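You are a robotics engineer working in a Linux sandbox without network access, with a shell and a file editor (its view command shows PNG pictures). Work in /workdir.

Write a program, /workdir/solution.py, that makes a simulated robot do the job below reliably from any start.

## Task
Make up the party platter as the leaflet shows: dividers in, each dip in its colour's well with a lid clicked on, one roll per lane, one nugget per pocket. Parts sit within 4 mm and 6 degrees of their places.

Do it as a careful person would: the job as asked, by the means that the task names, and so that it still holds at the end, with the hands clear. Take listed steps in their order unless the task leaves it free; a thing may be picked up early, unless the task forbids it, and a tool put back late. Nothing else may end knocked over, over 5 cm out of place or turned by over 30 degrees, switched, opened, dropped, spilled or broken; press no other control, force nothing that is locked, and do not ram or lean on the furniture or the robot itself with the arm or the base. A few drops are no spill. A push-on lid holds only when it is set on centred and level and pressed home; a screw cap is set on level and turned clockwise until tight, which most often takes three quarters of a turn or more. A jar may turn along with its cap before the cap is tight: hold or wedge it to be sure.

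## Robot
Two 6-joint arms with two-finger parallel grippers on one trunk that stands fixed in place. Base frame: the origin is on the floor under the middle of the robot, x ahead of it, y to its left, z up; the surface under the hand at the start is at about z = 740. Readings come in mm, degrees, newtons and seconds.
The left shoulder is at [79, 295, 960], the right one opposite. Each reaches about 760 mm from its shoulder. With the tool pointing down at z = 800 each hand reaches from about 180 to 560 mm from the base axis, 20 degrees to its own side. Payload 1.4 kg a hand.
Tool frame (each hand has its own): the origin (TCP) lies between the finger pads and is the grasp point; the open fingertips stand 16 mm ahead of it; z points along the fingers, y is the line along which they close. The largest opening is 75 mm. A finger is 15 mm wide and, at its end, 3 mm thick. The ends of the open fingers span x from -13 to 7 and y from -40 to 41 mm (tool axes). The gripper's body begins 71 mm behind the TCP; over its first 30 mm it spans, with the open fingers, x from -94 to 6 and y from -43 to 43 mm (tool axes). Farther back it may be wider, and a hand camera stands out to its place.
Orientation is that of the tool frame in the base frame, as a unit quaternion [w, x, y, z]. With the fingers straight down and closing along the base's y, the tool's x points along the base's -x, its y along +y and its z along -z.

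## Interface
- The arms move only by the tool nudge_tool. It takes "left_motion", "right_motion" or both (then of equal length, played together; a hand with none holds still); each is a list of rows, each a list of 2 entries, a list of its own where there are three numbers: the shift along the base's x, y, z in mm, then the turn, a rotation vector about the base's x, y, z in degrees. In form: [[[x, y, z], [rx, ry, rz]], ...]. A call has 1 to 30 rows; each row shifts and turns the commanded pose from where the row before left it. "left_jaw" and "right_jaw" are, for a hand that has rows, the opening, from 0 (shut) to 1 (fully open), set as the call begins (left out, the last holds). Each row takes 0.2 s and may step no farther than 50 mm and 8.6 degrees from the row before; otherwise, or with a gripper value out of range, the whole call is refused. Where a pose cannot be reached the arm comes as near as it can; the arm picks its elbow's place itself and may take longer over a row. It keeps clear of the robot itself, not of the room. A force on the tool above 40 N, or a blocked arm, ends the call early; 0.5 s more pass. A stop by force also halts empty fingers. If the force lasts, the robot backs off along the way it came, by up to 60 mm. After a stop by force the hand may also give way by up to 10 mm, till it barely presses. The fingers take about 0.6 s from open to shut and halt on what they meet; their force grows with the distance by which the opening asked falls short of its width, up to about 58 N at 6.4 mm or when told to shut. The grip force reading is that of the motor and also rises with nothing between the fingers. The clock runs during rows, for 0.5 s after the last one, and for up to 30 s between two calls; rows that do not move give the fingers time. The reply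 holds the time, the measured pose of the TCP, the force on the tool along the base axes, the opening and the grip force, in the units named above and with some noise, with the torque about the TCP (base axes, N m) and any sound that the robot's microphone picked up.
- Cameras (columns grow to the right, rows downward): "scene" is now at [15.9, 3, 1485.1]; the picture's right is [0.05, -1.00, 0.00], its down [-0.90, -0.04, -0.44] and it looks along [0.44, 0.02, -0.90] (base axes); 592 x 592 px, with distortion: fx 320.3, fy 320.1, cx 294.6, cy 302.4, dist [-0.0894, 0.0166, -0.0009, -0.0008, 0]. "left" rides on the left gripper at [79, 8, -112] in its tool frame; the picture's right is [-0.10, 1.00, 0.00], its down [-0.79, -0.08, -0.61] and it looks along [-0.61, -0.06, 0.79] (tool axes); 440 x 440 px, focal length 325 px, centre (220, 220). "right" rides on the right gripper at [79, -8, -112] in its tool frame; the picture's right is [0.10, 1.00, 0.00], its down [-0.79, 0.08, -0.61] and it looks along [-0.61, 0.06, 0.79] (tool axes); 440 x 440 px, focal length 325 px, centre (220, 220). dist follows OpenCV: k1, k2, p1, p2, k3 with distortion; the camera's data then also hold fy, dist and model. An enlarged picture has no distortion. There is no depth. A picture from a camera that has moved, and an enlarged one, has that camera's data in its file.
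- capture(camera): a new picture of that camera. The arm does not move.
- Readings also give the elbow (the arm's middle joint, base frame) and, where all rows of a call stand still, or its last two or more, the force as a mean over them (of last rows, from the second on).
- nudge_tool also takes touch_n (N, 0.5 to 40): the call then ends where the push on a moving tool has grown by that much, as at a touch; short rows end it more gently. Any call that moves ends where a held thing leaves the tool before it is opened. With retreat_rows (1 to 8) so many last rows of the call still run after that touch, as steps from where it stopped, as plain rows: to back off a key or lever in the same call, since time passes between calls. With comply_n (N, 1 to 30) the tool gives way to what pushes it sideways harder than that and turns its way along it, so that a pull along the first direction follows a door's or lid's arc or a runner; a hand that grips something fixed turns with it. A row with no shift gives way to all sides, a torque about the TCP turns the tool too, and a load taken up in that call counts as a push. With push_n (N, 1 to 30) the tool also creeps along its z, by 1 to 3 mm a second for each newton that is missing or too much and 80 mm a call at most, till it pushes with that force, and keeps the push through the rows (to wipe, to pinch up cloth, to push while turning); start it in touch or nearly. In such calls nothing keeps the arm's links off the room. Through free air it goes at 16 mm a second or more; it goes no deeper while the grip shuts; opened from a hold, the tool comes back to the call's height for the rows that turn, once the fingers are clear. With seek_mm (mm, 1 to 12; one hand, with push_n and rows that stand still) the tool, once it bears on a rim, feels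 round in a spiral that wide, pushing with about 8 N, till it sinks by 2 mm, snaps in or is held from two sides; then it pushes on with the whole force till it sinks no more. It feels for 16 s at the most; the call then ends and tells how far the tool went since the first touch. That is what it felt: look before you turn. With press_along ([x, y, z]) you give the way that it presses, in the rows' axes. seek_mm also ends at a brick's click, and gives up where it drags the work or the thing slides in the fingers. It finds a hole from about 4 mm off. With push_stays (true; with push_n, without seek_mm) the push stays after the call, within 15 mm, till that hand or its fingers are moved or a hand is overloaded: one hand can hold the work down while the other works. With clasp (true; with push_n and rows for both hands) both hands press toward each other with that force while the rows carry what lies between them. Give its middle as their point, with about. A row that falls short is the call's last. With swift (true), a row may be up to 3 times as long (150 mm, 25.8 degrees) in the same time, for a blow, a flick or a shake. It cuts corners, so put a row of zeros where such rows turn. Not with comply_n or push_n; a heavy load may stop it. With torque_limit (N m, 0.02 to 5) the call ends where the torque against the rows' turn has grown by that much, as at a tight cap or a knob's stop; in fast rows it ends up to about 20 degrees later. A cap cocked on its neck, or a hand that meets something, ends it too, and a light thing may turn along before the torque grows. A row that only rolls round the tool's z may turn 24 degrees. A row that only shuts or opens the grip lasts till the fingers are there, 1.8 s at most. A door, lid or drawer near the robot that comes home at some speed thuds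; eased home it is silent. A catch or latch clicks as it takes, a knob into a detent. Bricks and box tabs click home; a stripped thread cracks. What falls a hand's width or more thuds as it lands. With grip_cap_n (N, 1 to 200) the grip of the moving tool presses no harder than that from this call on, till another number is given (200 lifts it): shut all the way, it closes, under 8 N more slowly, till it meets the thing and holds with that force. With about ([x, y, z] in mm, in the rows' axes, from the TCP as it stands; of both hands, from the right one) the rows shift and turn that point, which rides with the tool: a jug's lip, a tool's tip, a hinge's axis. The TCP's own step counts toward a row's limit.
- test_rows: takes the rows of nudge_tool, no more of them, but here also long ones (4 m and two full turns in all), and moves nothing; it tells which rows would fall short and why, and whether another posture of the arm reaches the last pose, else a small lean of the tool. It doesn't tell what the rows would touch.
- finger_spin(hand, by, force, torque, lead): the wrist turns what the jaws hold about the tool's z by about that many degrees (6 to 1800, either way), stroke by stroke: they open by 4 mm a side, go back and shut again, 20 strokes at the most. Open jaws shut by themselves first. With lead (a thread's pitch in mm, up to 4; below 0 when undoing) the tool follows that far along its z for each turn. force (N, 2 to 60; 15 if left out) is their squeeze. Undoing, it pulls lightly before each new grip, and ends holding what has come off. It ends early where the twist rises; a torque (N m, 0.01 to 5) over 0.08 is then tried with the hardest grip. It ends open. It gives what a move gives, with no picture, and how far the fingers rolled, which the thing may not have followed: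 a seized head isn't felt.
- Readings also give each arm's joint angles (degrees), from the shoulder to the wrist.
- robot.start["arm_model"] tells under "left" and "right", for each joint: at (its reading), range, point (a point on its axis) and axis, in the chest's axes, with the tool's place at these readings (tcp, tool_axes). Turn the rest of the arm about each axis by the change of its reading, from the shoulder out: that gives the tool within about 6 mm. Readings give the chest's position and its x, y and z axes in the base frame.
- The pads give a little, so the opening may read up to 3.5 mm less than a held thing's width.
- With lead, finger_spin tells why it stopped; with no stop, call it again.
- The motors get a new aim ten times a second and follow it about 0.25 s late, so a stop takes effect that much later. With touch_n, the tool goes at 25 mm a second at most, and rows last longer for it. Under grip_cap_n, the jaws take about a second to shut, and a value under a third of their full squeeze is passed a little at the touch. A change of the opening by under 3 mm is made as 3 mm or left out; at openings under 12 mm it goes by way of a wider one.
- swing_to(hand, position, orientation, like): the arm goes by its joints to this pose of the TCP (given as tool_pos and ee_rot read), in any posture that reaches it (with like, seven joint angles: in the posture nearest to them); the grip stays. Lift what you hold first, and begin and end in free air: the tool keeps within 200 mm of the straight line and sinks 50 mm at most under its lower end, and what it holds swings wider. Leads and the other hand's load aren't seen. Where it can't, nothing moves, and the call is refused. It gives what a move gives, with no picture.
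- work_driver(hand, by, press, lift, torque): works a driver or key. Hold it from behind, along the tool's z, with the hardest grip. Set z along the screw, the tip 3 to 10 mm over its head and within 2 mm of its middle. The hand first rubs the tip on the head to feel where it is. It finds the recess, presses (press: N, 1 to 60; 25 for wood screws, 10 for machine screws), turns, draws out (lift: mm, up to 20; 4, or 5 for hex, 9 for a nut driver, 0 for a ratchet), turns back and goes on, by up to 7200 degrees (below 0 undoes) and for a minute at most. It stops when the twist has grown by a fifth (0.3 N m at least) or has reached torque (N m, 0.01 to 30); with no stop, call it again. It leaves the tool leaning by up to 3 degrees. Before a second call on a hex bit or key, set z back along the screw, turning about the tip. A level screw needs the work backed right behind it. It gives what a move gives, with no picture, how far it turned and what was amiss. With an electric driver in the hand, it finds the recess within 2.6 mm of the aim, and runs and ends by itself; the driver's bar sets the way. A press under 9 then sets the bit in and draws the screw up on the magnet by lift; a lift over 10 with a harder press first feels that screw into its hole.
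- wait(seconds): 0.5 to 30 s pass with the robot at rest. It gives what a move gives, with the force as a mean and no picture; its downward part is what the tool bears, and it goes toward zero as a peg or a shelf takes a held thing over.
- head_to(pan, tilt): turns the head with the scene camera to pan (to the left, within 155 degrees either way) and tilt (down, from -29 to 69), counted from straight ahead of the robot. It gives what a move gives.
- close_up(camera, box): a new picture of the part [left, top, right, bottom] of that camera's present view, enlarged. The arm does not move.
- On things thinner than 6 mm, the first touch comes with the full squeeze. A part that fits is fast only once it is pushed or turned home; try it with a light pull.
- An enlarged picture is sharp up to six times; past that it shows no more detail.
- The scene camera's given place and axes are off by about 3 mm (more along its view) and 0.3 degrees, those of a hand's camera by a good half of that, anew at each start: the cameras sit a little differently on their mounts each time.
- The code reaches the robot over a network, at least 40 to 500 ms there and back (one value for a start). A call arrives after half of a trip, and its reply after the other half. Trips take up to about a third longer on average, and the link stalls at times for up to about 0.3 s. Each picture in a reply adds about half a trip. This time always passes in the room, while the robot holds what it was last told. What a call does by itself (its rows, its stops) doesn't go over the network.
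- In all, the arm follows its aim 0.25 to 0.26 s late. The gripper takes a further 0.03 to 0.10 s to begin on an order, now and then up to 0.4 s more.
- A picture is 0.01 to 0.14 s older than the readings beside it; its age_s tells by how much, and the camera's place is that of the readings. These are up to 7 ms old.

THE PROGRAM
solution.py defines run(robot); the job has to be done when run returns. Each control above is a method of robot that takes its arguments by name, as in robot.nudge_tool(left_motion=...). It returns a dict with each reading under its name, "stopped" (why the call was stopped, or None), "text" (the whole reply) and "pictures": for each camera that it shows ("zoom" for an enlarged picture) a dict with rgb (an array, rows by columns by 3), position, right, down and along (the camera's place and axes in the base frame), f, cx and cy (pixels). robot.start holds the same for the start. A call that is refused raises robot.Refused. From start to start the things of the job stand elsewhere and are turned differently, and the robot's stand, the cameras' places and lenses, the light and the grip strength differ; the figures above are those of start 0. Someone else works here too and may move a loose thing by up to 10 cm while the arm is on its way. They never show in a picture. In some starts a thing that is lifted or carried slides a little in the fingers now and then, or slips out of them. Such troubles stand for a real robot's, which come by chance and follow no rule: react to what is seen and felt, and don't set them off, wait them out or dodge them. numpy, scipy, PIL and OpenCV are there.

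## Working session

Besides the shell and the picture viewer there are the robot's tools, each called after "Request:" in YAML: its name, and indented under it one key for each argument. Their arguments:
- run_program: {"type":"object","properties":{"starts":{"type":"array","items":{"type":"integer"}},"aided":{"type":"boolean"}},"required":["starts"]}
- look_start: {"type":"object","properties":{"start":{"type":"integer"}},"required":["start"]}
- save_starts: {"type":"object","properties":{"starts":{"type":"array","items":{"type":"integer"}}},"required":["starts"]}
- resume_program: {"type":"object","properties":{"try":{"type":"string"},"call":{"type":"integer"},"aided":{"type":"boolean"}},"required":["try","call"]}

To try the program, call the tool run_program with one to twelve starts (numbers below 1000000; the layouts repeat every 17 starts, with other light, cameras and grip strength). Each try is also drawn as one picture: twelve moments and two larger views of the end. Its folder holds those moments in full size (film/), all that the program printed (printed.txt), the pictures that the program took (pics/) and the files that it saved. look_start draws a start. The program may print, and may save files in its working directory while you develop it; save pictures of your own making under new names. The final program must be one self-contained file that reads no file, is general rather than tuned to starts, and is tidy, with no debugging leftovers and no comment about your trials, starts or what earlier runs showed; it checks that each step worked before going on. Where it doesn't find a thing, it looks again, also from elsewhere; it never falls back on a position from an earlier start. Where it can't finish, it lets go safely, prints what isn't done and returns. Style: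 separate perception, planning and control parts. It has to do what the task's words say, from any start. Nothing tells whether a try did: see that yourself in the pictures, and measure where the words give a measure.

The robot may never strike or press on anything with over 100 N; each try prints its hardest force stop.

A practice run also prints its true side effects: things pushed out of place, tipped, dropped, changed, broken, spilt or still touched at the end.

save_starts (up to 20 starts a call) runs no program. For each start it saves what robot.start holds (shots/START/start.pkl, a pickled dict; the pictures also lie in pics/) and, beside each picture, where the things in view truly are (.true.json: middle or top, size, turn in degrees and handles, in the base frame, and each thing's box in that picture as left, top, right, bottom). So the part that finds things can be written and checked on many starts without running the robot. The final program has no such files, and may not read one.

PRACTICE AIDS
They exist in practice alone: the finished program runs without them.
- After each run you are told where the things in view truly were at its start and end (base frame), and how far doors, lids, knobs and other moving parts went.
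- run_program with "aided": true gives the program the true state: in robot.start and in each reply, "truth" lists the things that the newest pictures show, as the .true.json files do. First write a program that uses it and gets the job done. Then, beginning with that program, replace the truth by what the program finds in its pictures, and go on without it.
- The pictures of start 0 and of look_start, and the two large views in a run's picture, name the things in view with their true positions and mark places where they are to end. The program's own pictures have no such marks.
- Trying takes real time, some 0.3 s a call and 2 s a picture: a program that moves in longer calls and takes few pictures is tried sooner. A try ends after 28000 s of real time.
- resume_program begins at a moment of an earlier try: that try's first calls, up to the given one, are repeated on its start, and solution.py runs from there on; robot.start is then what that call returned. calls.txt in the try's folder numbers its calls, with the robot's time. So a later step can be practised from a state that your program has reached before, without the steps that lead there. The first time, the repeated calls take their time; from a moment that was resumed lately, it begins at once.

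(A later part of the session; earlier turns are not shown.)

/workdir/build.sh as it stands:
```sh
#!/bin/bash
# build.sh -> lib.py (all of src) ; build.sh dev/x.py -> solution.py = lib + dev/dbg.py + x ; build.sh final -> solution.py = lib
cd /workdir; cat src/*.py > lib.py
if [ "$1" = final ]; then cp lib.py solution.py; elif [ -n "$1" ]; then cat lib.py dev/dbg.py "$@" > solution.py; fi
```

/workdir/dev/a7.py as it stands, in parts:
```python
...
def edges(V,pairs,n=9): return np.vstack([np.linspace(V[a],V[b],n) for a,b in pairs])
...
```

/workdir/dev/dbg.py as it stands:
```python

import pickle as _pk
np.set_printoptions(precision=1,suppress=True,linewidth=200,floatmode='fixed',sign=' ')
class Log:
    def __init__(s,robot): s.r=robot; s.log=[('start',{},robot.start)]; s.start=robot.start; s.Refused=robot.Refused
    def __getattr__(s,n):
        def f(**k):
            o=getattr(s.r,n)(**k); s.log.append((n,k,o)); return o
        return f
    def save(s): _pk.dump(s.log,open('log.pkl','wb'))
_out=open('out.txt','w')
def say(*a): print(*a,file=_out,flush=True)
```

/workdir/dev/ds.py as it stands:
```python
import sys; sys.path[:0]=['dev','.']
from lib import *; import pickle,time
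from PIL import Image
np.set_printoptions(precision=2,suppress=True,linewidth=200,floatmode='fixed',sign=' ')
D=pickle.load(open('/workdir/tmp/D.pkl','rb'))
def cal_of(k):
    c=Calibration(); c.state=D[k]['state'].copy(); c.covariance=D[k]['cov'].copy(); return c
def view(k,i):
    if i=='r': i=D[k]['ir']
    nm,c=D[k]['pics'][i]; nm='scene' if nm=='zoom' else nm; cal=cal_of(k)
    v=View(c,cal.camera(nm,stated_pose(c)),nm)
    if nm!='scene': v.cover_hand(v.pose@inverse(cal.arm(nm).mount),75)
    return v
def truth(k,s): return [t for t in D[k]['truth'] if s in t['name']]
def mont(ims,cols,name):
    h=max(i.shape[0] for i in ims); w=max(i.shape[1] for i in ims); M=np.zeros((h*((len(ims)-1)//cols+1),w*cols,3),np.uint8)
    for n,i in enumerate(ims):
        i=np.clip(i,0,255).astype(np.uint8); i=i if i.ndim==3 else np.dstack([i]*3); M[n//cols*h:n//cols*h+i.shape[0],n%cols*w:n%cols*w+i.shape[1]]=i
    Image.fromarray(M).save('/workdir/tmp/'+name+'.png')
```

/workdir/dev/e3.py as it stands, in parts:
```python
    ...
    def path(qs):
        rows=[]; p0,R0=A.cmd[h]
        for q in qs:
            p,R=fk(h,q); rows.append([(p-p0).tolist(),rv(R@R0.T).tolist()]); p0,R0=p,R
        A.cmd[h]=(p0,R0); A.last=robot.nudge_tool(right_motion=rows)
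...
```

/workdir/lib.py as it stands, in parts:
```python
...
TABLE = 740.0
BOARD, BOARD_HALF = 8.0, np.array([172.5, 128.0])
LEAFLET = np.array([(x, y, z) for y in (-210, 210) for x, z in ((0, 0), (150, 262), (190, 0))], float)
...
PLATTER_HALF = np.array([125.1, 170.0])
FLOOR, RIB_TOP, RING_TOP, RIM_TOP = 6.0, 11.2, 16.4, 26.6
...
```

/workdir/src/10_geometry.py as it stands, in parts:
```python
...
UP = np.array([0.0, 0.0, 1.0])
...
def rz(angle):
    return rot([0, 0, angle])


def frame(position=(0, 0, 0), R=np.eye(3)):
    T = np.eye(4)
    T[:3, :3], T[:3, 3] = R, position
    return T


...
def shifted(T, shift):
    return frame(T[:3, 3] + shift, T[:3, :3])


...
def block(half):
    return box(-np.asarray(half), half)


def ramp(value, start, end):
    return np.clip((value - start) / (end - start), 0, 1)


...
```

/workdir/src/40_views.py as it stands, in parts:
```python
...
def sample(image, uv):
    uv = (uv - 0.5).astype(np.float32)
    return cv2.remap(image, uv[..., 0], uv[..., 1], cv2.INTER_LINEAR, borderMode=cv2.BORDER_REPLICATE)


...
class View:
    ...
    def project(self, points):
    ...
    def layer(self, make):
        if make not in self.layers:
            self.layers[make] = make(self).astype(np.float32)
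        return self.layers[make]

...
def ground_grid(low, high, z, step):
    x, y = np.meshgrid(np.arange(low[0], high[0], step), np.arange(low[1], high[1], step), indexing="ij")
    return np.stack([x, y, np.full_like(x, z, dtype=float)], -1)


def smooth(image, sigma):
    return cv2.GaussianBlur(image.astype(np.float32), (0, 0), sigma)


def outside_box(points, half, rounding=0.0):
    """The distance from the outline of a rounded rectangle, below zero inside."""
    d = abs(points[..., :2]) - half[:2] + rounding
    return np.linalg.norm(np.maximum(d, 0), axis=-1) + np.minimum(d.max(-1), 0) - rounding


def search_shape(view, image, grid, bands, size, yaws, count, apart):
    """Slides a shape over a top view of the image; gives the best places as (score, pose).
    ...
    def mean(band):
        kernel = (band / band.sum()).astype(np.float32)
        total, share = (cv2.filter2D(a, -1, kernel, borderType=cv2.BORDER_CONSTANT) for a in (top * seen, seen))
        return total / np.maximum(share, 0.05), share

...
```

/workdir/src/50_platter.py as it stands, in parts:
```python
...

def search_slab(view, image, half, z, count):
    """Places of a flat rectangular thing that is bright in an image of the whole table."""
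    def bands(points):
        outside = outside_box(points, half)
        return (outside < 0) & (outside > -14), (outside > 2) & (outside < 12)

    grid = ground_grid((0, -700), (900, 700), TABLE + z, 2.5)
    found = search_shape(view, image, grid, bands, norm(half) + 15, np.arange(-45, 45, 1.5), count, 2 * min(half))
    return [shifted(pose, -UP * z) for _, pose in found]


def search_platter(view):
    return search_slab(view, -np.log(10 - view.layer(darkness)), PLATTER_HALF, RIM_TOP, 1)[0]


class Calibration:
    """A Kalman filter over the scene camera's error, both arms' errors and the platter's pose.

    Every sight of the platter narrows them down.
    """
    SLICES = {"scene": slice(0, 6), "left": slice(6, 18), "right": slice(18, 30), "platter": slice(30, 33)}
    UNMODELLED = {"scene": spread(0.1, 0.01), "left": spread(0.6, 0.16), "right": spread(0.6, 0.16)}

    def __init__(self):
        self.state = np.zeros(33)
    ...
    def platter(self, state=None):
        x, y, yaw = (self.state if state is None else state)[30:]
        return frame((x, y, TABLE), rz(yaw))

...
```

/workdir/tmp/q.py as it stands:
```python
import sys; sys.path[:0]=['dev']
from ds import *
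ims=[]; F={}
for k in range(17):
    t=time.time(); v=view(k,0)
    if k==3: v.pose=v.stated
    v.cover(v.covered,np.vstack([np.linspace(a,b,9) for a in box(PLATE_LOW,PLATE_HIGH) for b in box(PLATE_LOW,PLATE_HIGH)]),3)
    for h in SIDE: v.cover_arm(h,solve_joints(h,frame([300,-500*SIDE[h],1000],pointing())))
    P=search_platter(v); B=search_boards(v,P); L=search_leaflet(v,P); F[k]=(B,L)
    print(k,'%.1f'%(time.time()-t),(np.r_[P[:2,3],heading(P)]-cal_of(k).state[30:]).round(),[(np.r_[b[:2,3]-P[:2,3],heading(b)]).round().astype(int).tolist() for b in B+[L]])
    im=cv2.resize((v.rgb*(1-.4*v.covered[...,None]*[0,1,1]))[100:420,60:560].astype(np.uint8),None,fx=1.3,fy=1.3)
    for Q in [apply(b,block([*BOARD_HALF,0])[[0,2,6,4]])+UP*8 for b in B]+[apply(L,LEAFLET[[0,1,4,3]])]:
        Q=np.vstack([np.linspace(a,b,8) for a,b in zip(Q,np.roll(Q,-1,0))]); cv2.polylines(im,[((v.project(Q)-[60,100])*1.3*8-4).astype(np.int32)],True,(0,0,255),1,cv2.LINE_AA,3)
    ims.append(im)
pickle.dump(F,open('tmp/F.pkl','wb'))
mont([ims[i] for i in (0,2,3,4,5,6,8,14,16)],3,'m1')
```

View /workdir/tmp/m1.png

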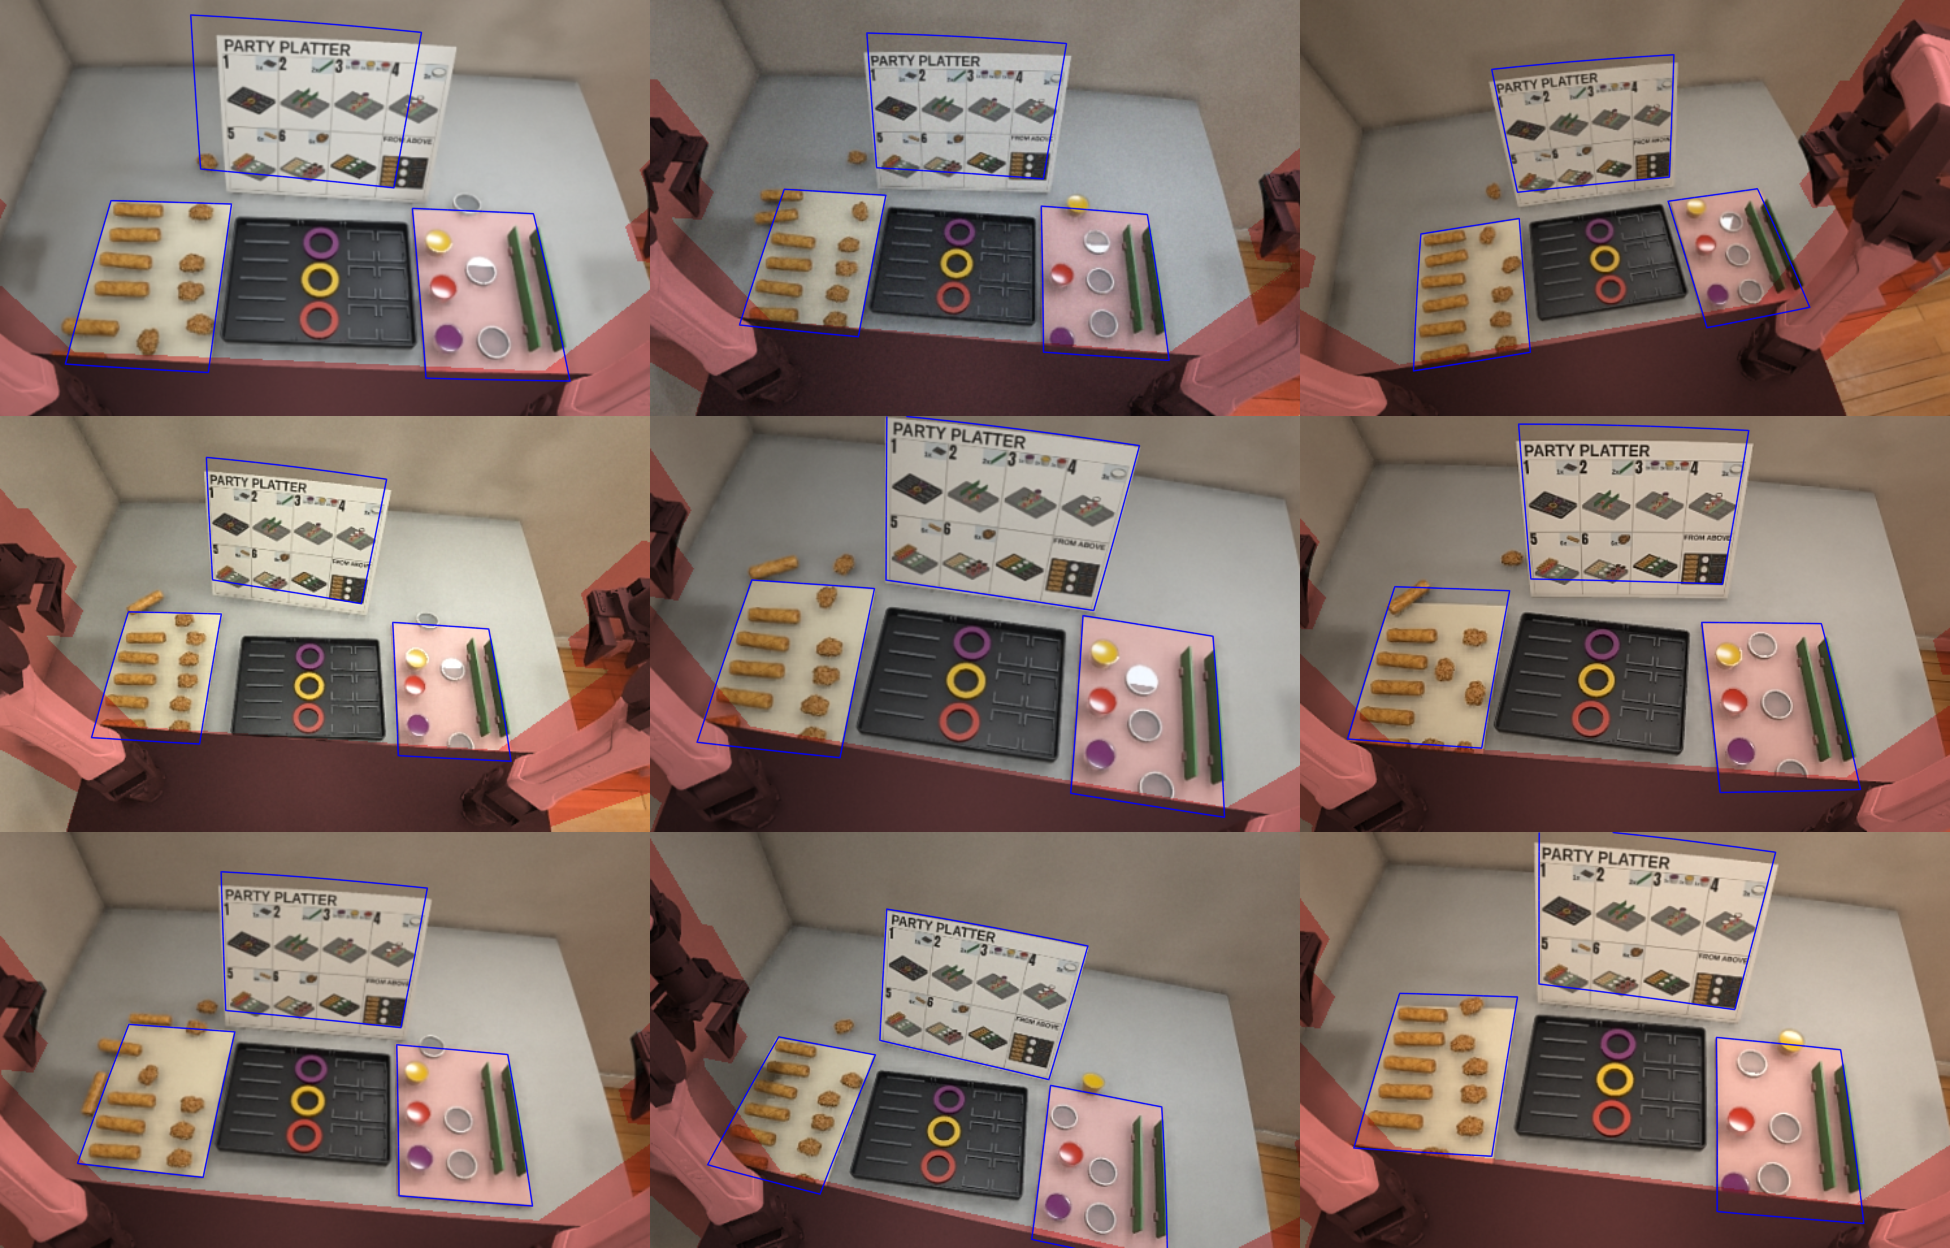

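```bash
cd /workdir; cat > src/57_furniture.py <<'E'
def edge_strength(view):
    light = np.log(smooth(view.rgb, 0.8) + 10)
    light = np.dstack([light[..., 1], 2 * (light[..., :2] - light[..., 1:])])
    slope = np.sqrt(sum((d ** 2).sum(-1) for d in np.gradient(light, axis=(0, 1))))
    return np.where(view.covered, 0.6, ramp(slope, 0.01, 0.05))


def search_outline(view, corners, low, high):
    """Where, between two corners on the table, a quadrangle lies best on a picture's edges."""
    outline = np.vstack([np.linspace(a, b, 16)[1:-1] for a, b in zip(corners, np.roll(corners, 1, 0))])
    best = (0.0, 0.0, *(np.add(low, high) / 2))
    for step, turns in ((5, np.arange(-12, 13, 2)), (1, np.arange(-1.5, 1.6, 0.5))):
        places, yaws = ground_grid(low, high, TABLE, step).reshape(-1, 1, 3), best[1] + turns
        scores = [sample(view.layer(edge_strength), view.project(places + outline @ rz(yaw).T)).mean(1) for yaw in yaws]
        best = max((score.max(), yaw, *places[score.argmax(), 0, :2]) for score, yaw in zip(scores, yaws))
        low, high = np.subtract(best[2:], step), np.add(best[2:], step + 1)
    return frame((*best[2:], TABLE), rz(best[1]))


def search_boards(view, platter):
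    """The two boards, one on each side of the platter."""
    corners = block([*BOARD_HALF, 0])[[0, 2, 6, 4]] + UP * BOARD
    return [search_outline(view, corners, platter[:2, 3] + low, platter[:2, 3] + high)
            for low, high in (((-150, 290), (150, 500)), ((-150, -500), (150, -290)))]


def search_leaflet(view, platter):
    """The leaflet, which leans back behind the platter."""
    return search_outline(view, LEAFLET[[0, 1, 4, 3]], platter[:2, 3] + (110, -200), platter[:2, 3] + (380, 200))


E
python3 - <<'E'
p='src/50_platter.py'; s=open(p).read()
a=s.index('def search_slab'); b=s.index('class Calibration')
s=s[:a]+'''def search_platter(view):
    """The pose of the dark tray in a picture of the whole table."""
    def bands(points):
        outside = outside_box(points, PLATTER_HALF)
        return (outside > 2) & (outside < 12), (outside < 0) & (outside > -14)

    grid = ground_grid((100, -500), (850, 500), TABLE + RIM_TOP - 4, 2.5)
    light = np.log(10 - view.layer(darkness))
    (_, pose), = search_shape(view, light, grid, bands, 230, np.arange(-50, 50, 2.0), 1, 0)
    return shifted(pose, UP * (4 - RIM_TOP))


'''+s[b:]
open(p,'w').write(s)
E
./build.sh; python3 tmp/q.py
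```

```text
0 1.9 [-2.00  1.00 -0.00] [[-7, 313, 0], [1, -315, 0], [197, -10, -2]]
1 1.8 [-3.00 -1.00 -0.00] [[18, 331, 2], [39, -316, 0], [255, -53, 4]]
2 1.8 [-1.00  2.00  0.00] [[-4, 310, 0], [-4, -318, 0], [204, -3, 3]]
3 1.7 [30.00 -3.00  1.00] [[-13, 325, 0], [-28, -322, 0], [202, -8, 0]]
4 1.7 [ 0.00 -1.00 -0.00] [[20, 366, 2], [21, -334, 2], [238, 71, -5]]
5 1.7 [-2.00 -1.00  1.00] [[-12, 328, 4], [7, -328, 0], [195, -14, 0]]
6 1.7 [-1.00 -0.00 -1.00] [[-19, 324, 2], [-10, -344, 4], [207, -53, 4]]
7 1.7 [-3.00 -1.00 -1.00] [[-26, 339, 0], [-16, -324, 0], [194, -2, 3]]
8 1.6 [-3.00  2.00  0.00] [[-4, 309, 0], [-3, -314, 0], [188, -2, 0]]
9 1.7 [-3.00  1.00 -0.00] [[-9, 312, 1], [-11, -326, 3], [207, -27, -1]]
10 1.8 [-4.00  1.00 -0.00] [[-4, 312, 1], [-13, -327, 1], [208, -4, -1]]
11 1.7 [-2.00 -0.00  1.00] [[3, 324, -2], [10, -333, 0], [226, 46, 0]]
12 1.7 [-3.00  0.00  1.00] [[-61, 320, 0], [-46, -323, 0], [175, -29, 6]]
13 1.7 [-3.00 -1.00  1.00] [[-39, 341, 1], [-21, -319, 1], [191, 56, -2]]
14 1.7 [-2.00 -0.00 -1.00] [[-9, 335, 2], [-1, -337, 0], [197, 3, -3]]
15 1.6 [-2.00 -0.00  0.00] [[-6, 314, 0], [-24, -330, 3], [199, -25, 2]]
16 1.6 [-3.00 -1.00 -0.00] [[-38, 335, 6], [-42, -323, 2], [171, -28, 1]]
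```

View /workdir/tmp/m1.png

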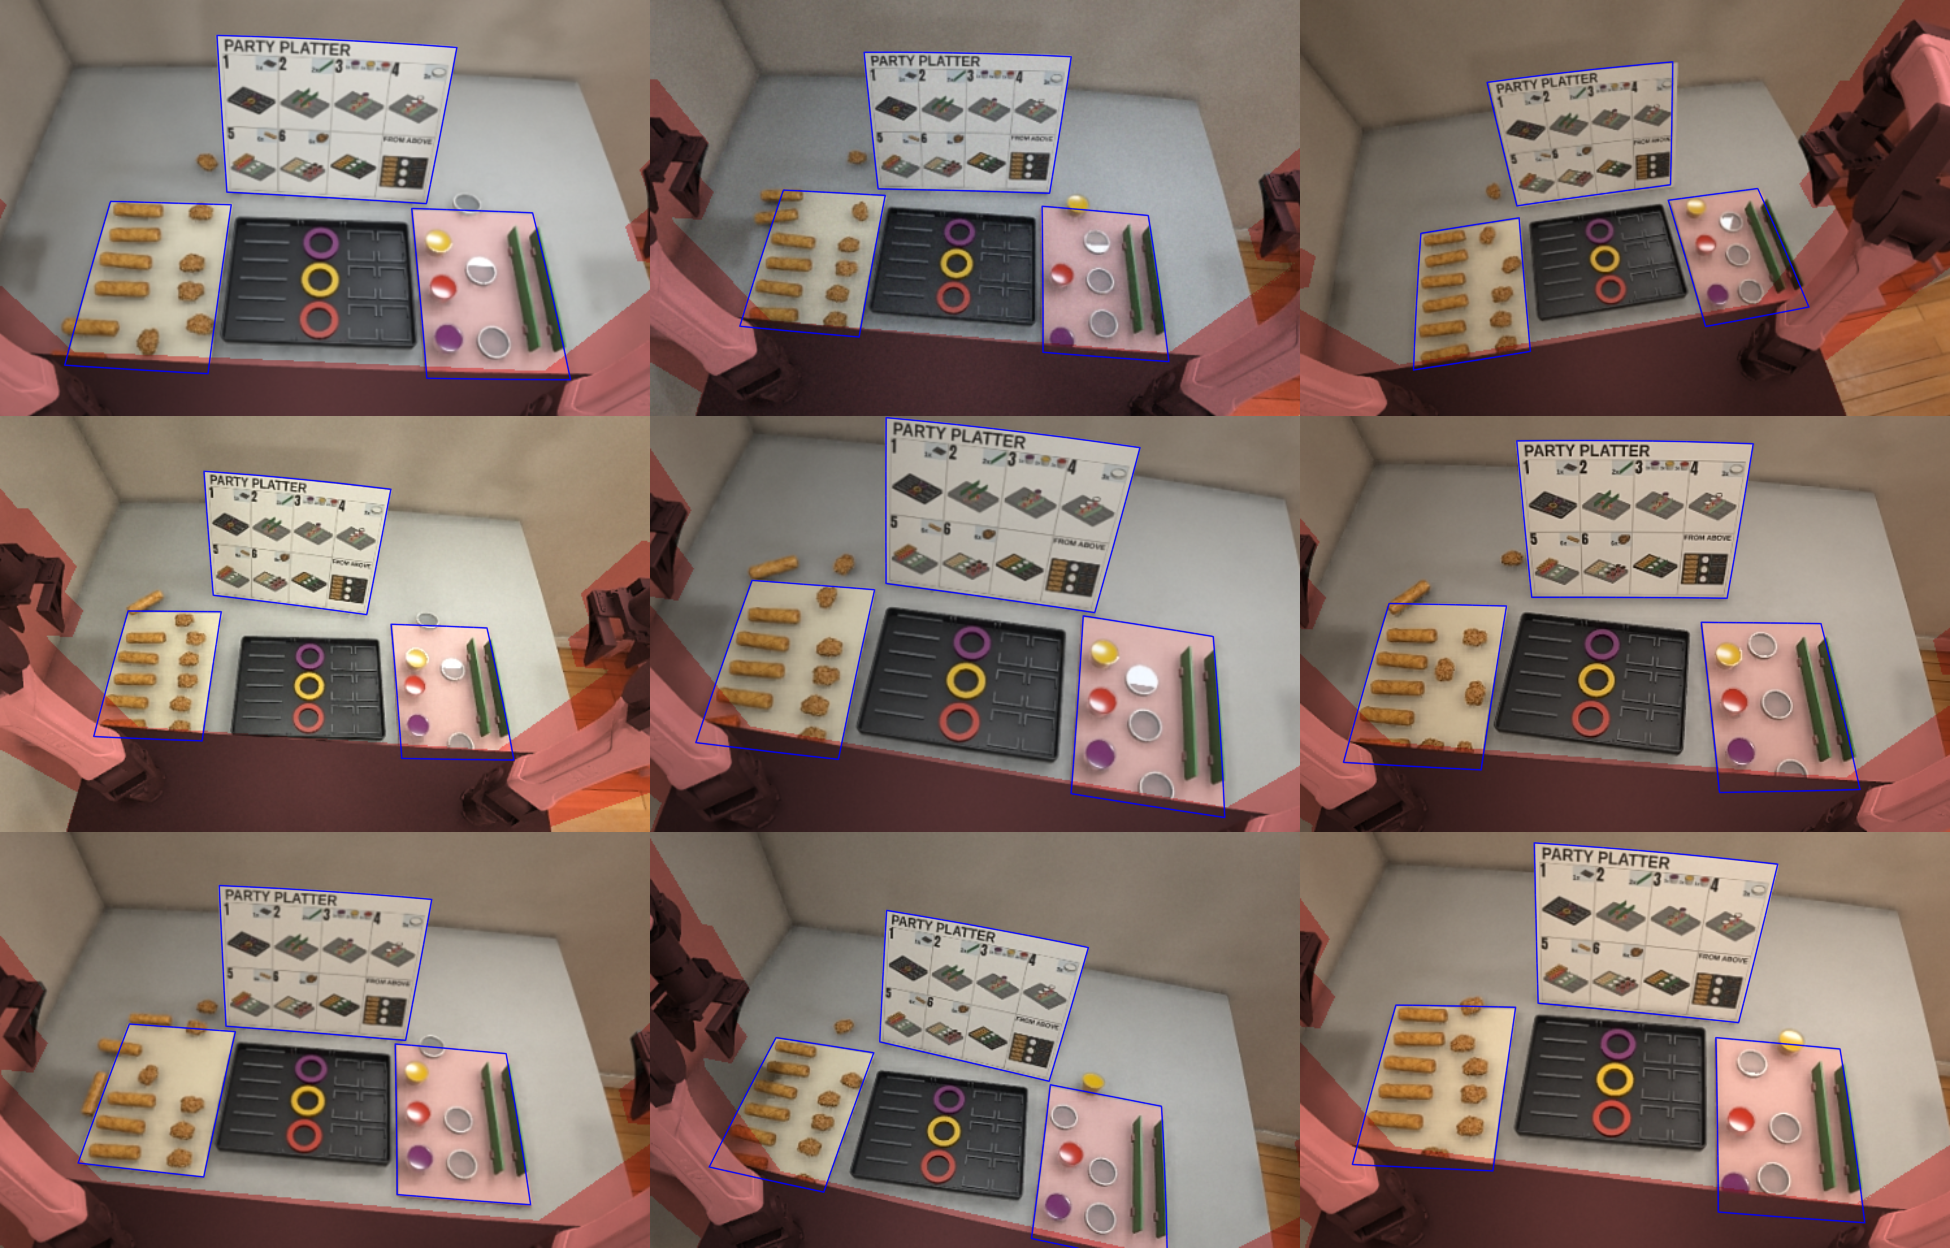

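```bash
cd /workdir; cat > tmp/q.py <<'E'
import sys; sys.path[:0]=['dev']
from ds import *
ims=[]
for f in ('020_zoom','024_right','037_right','038_zoom','053_zoom','070_right','071_zoom','086_zoom','102_right'):
    im=np.array(Image.open('runs/013_start6/pics/%s.png'%f))[...,:3]; ims.append(cv2.resize(255*(im/255)**.75,(600,600),interpolation=cv2.INTER_CUBIC))
mont(ims,3,'m1')
E
python3 tmp/q.py
```

```text
(no output)
```

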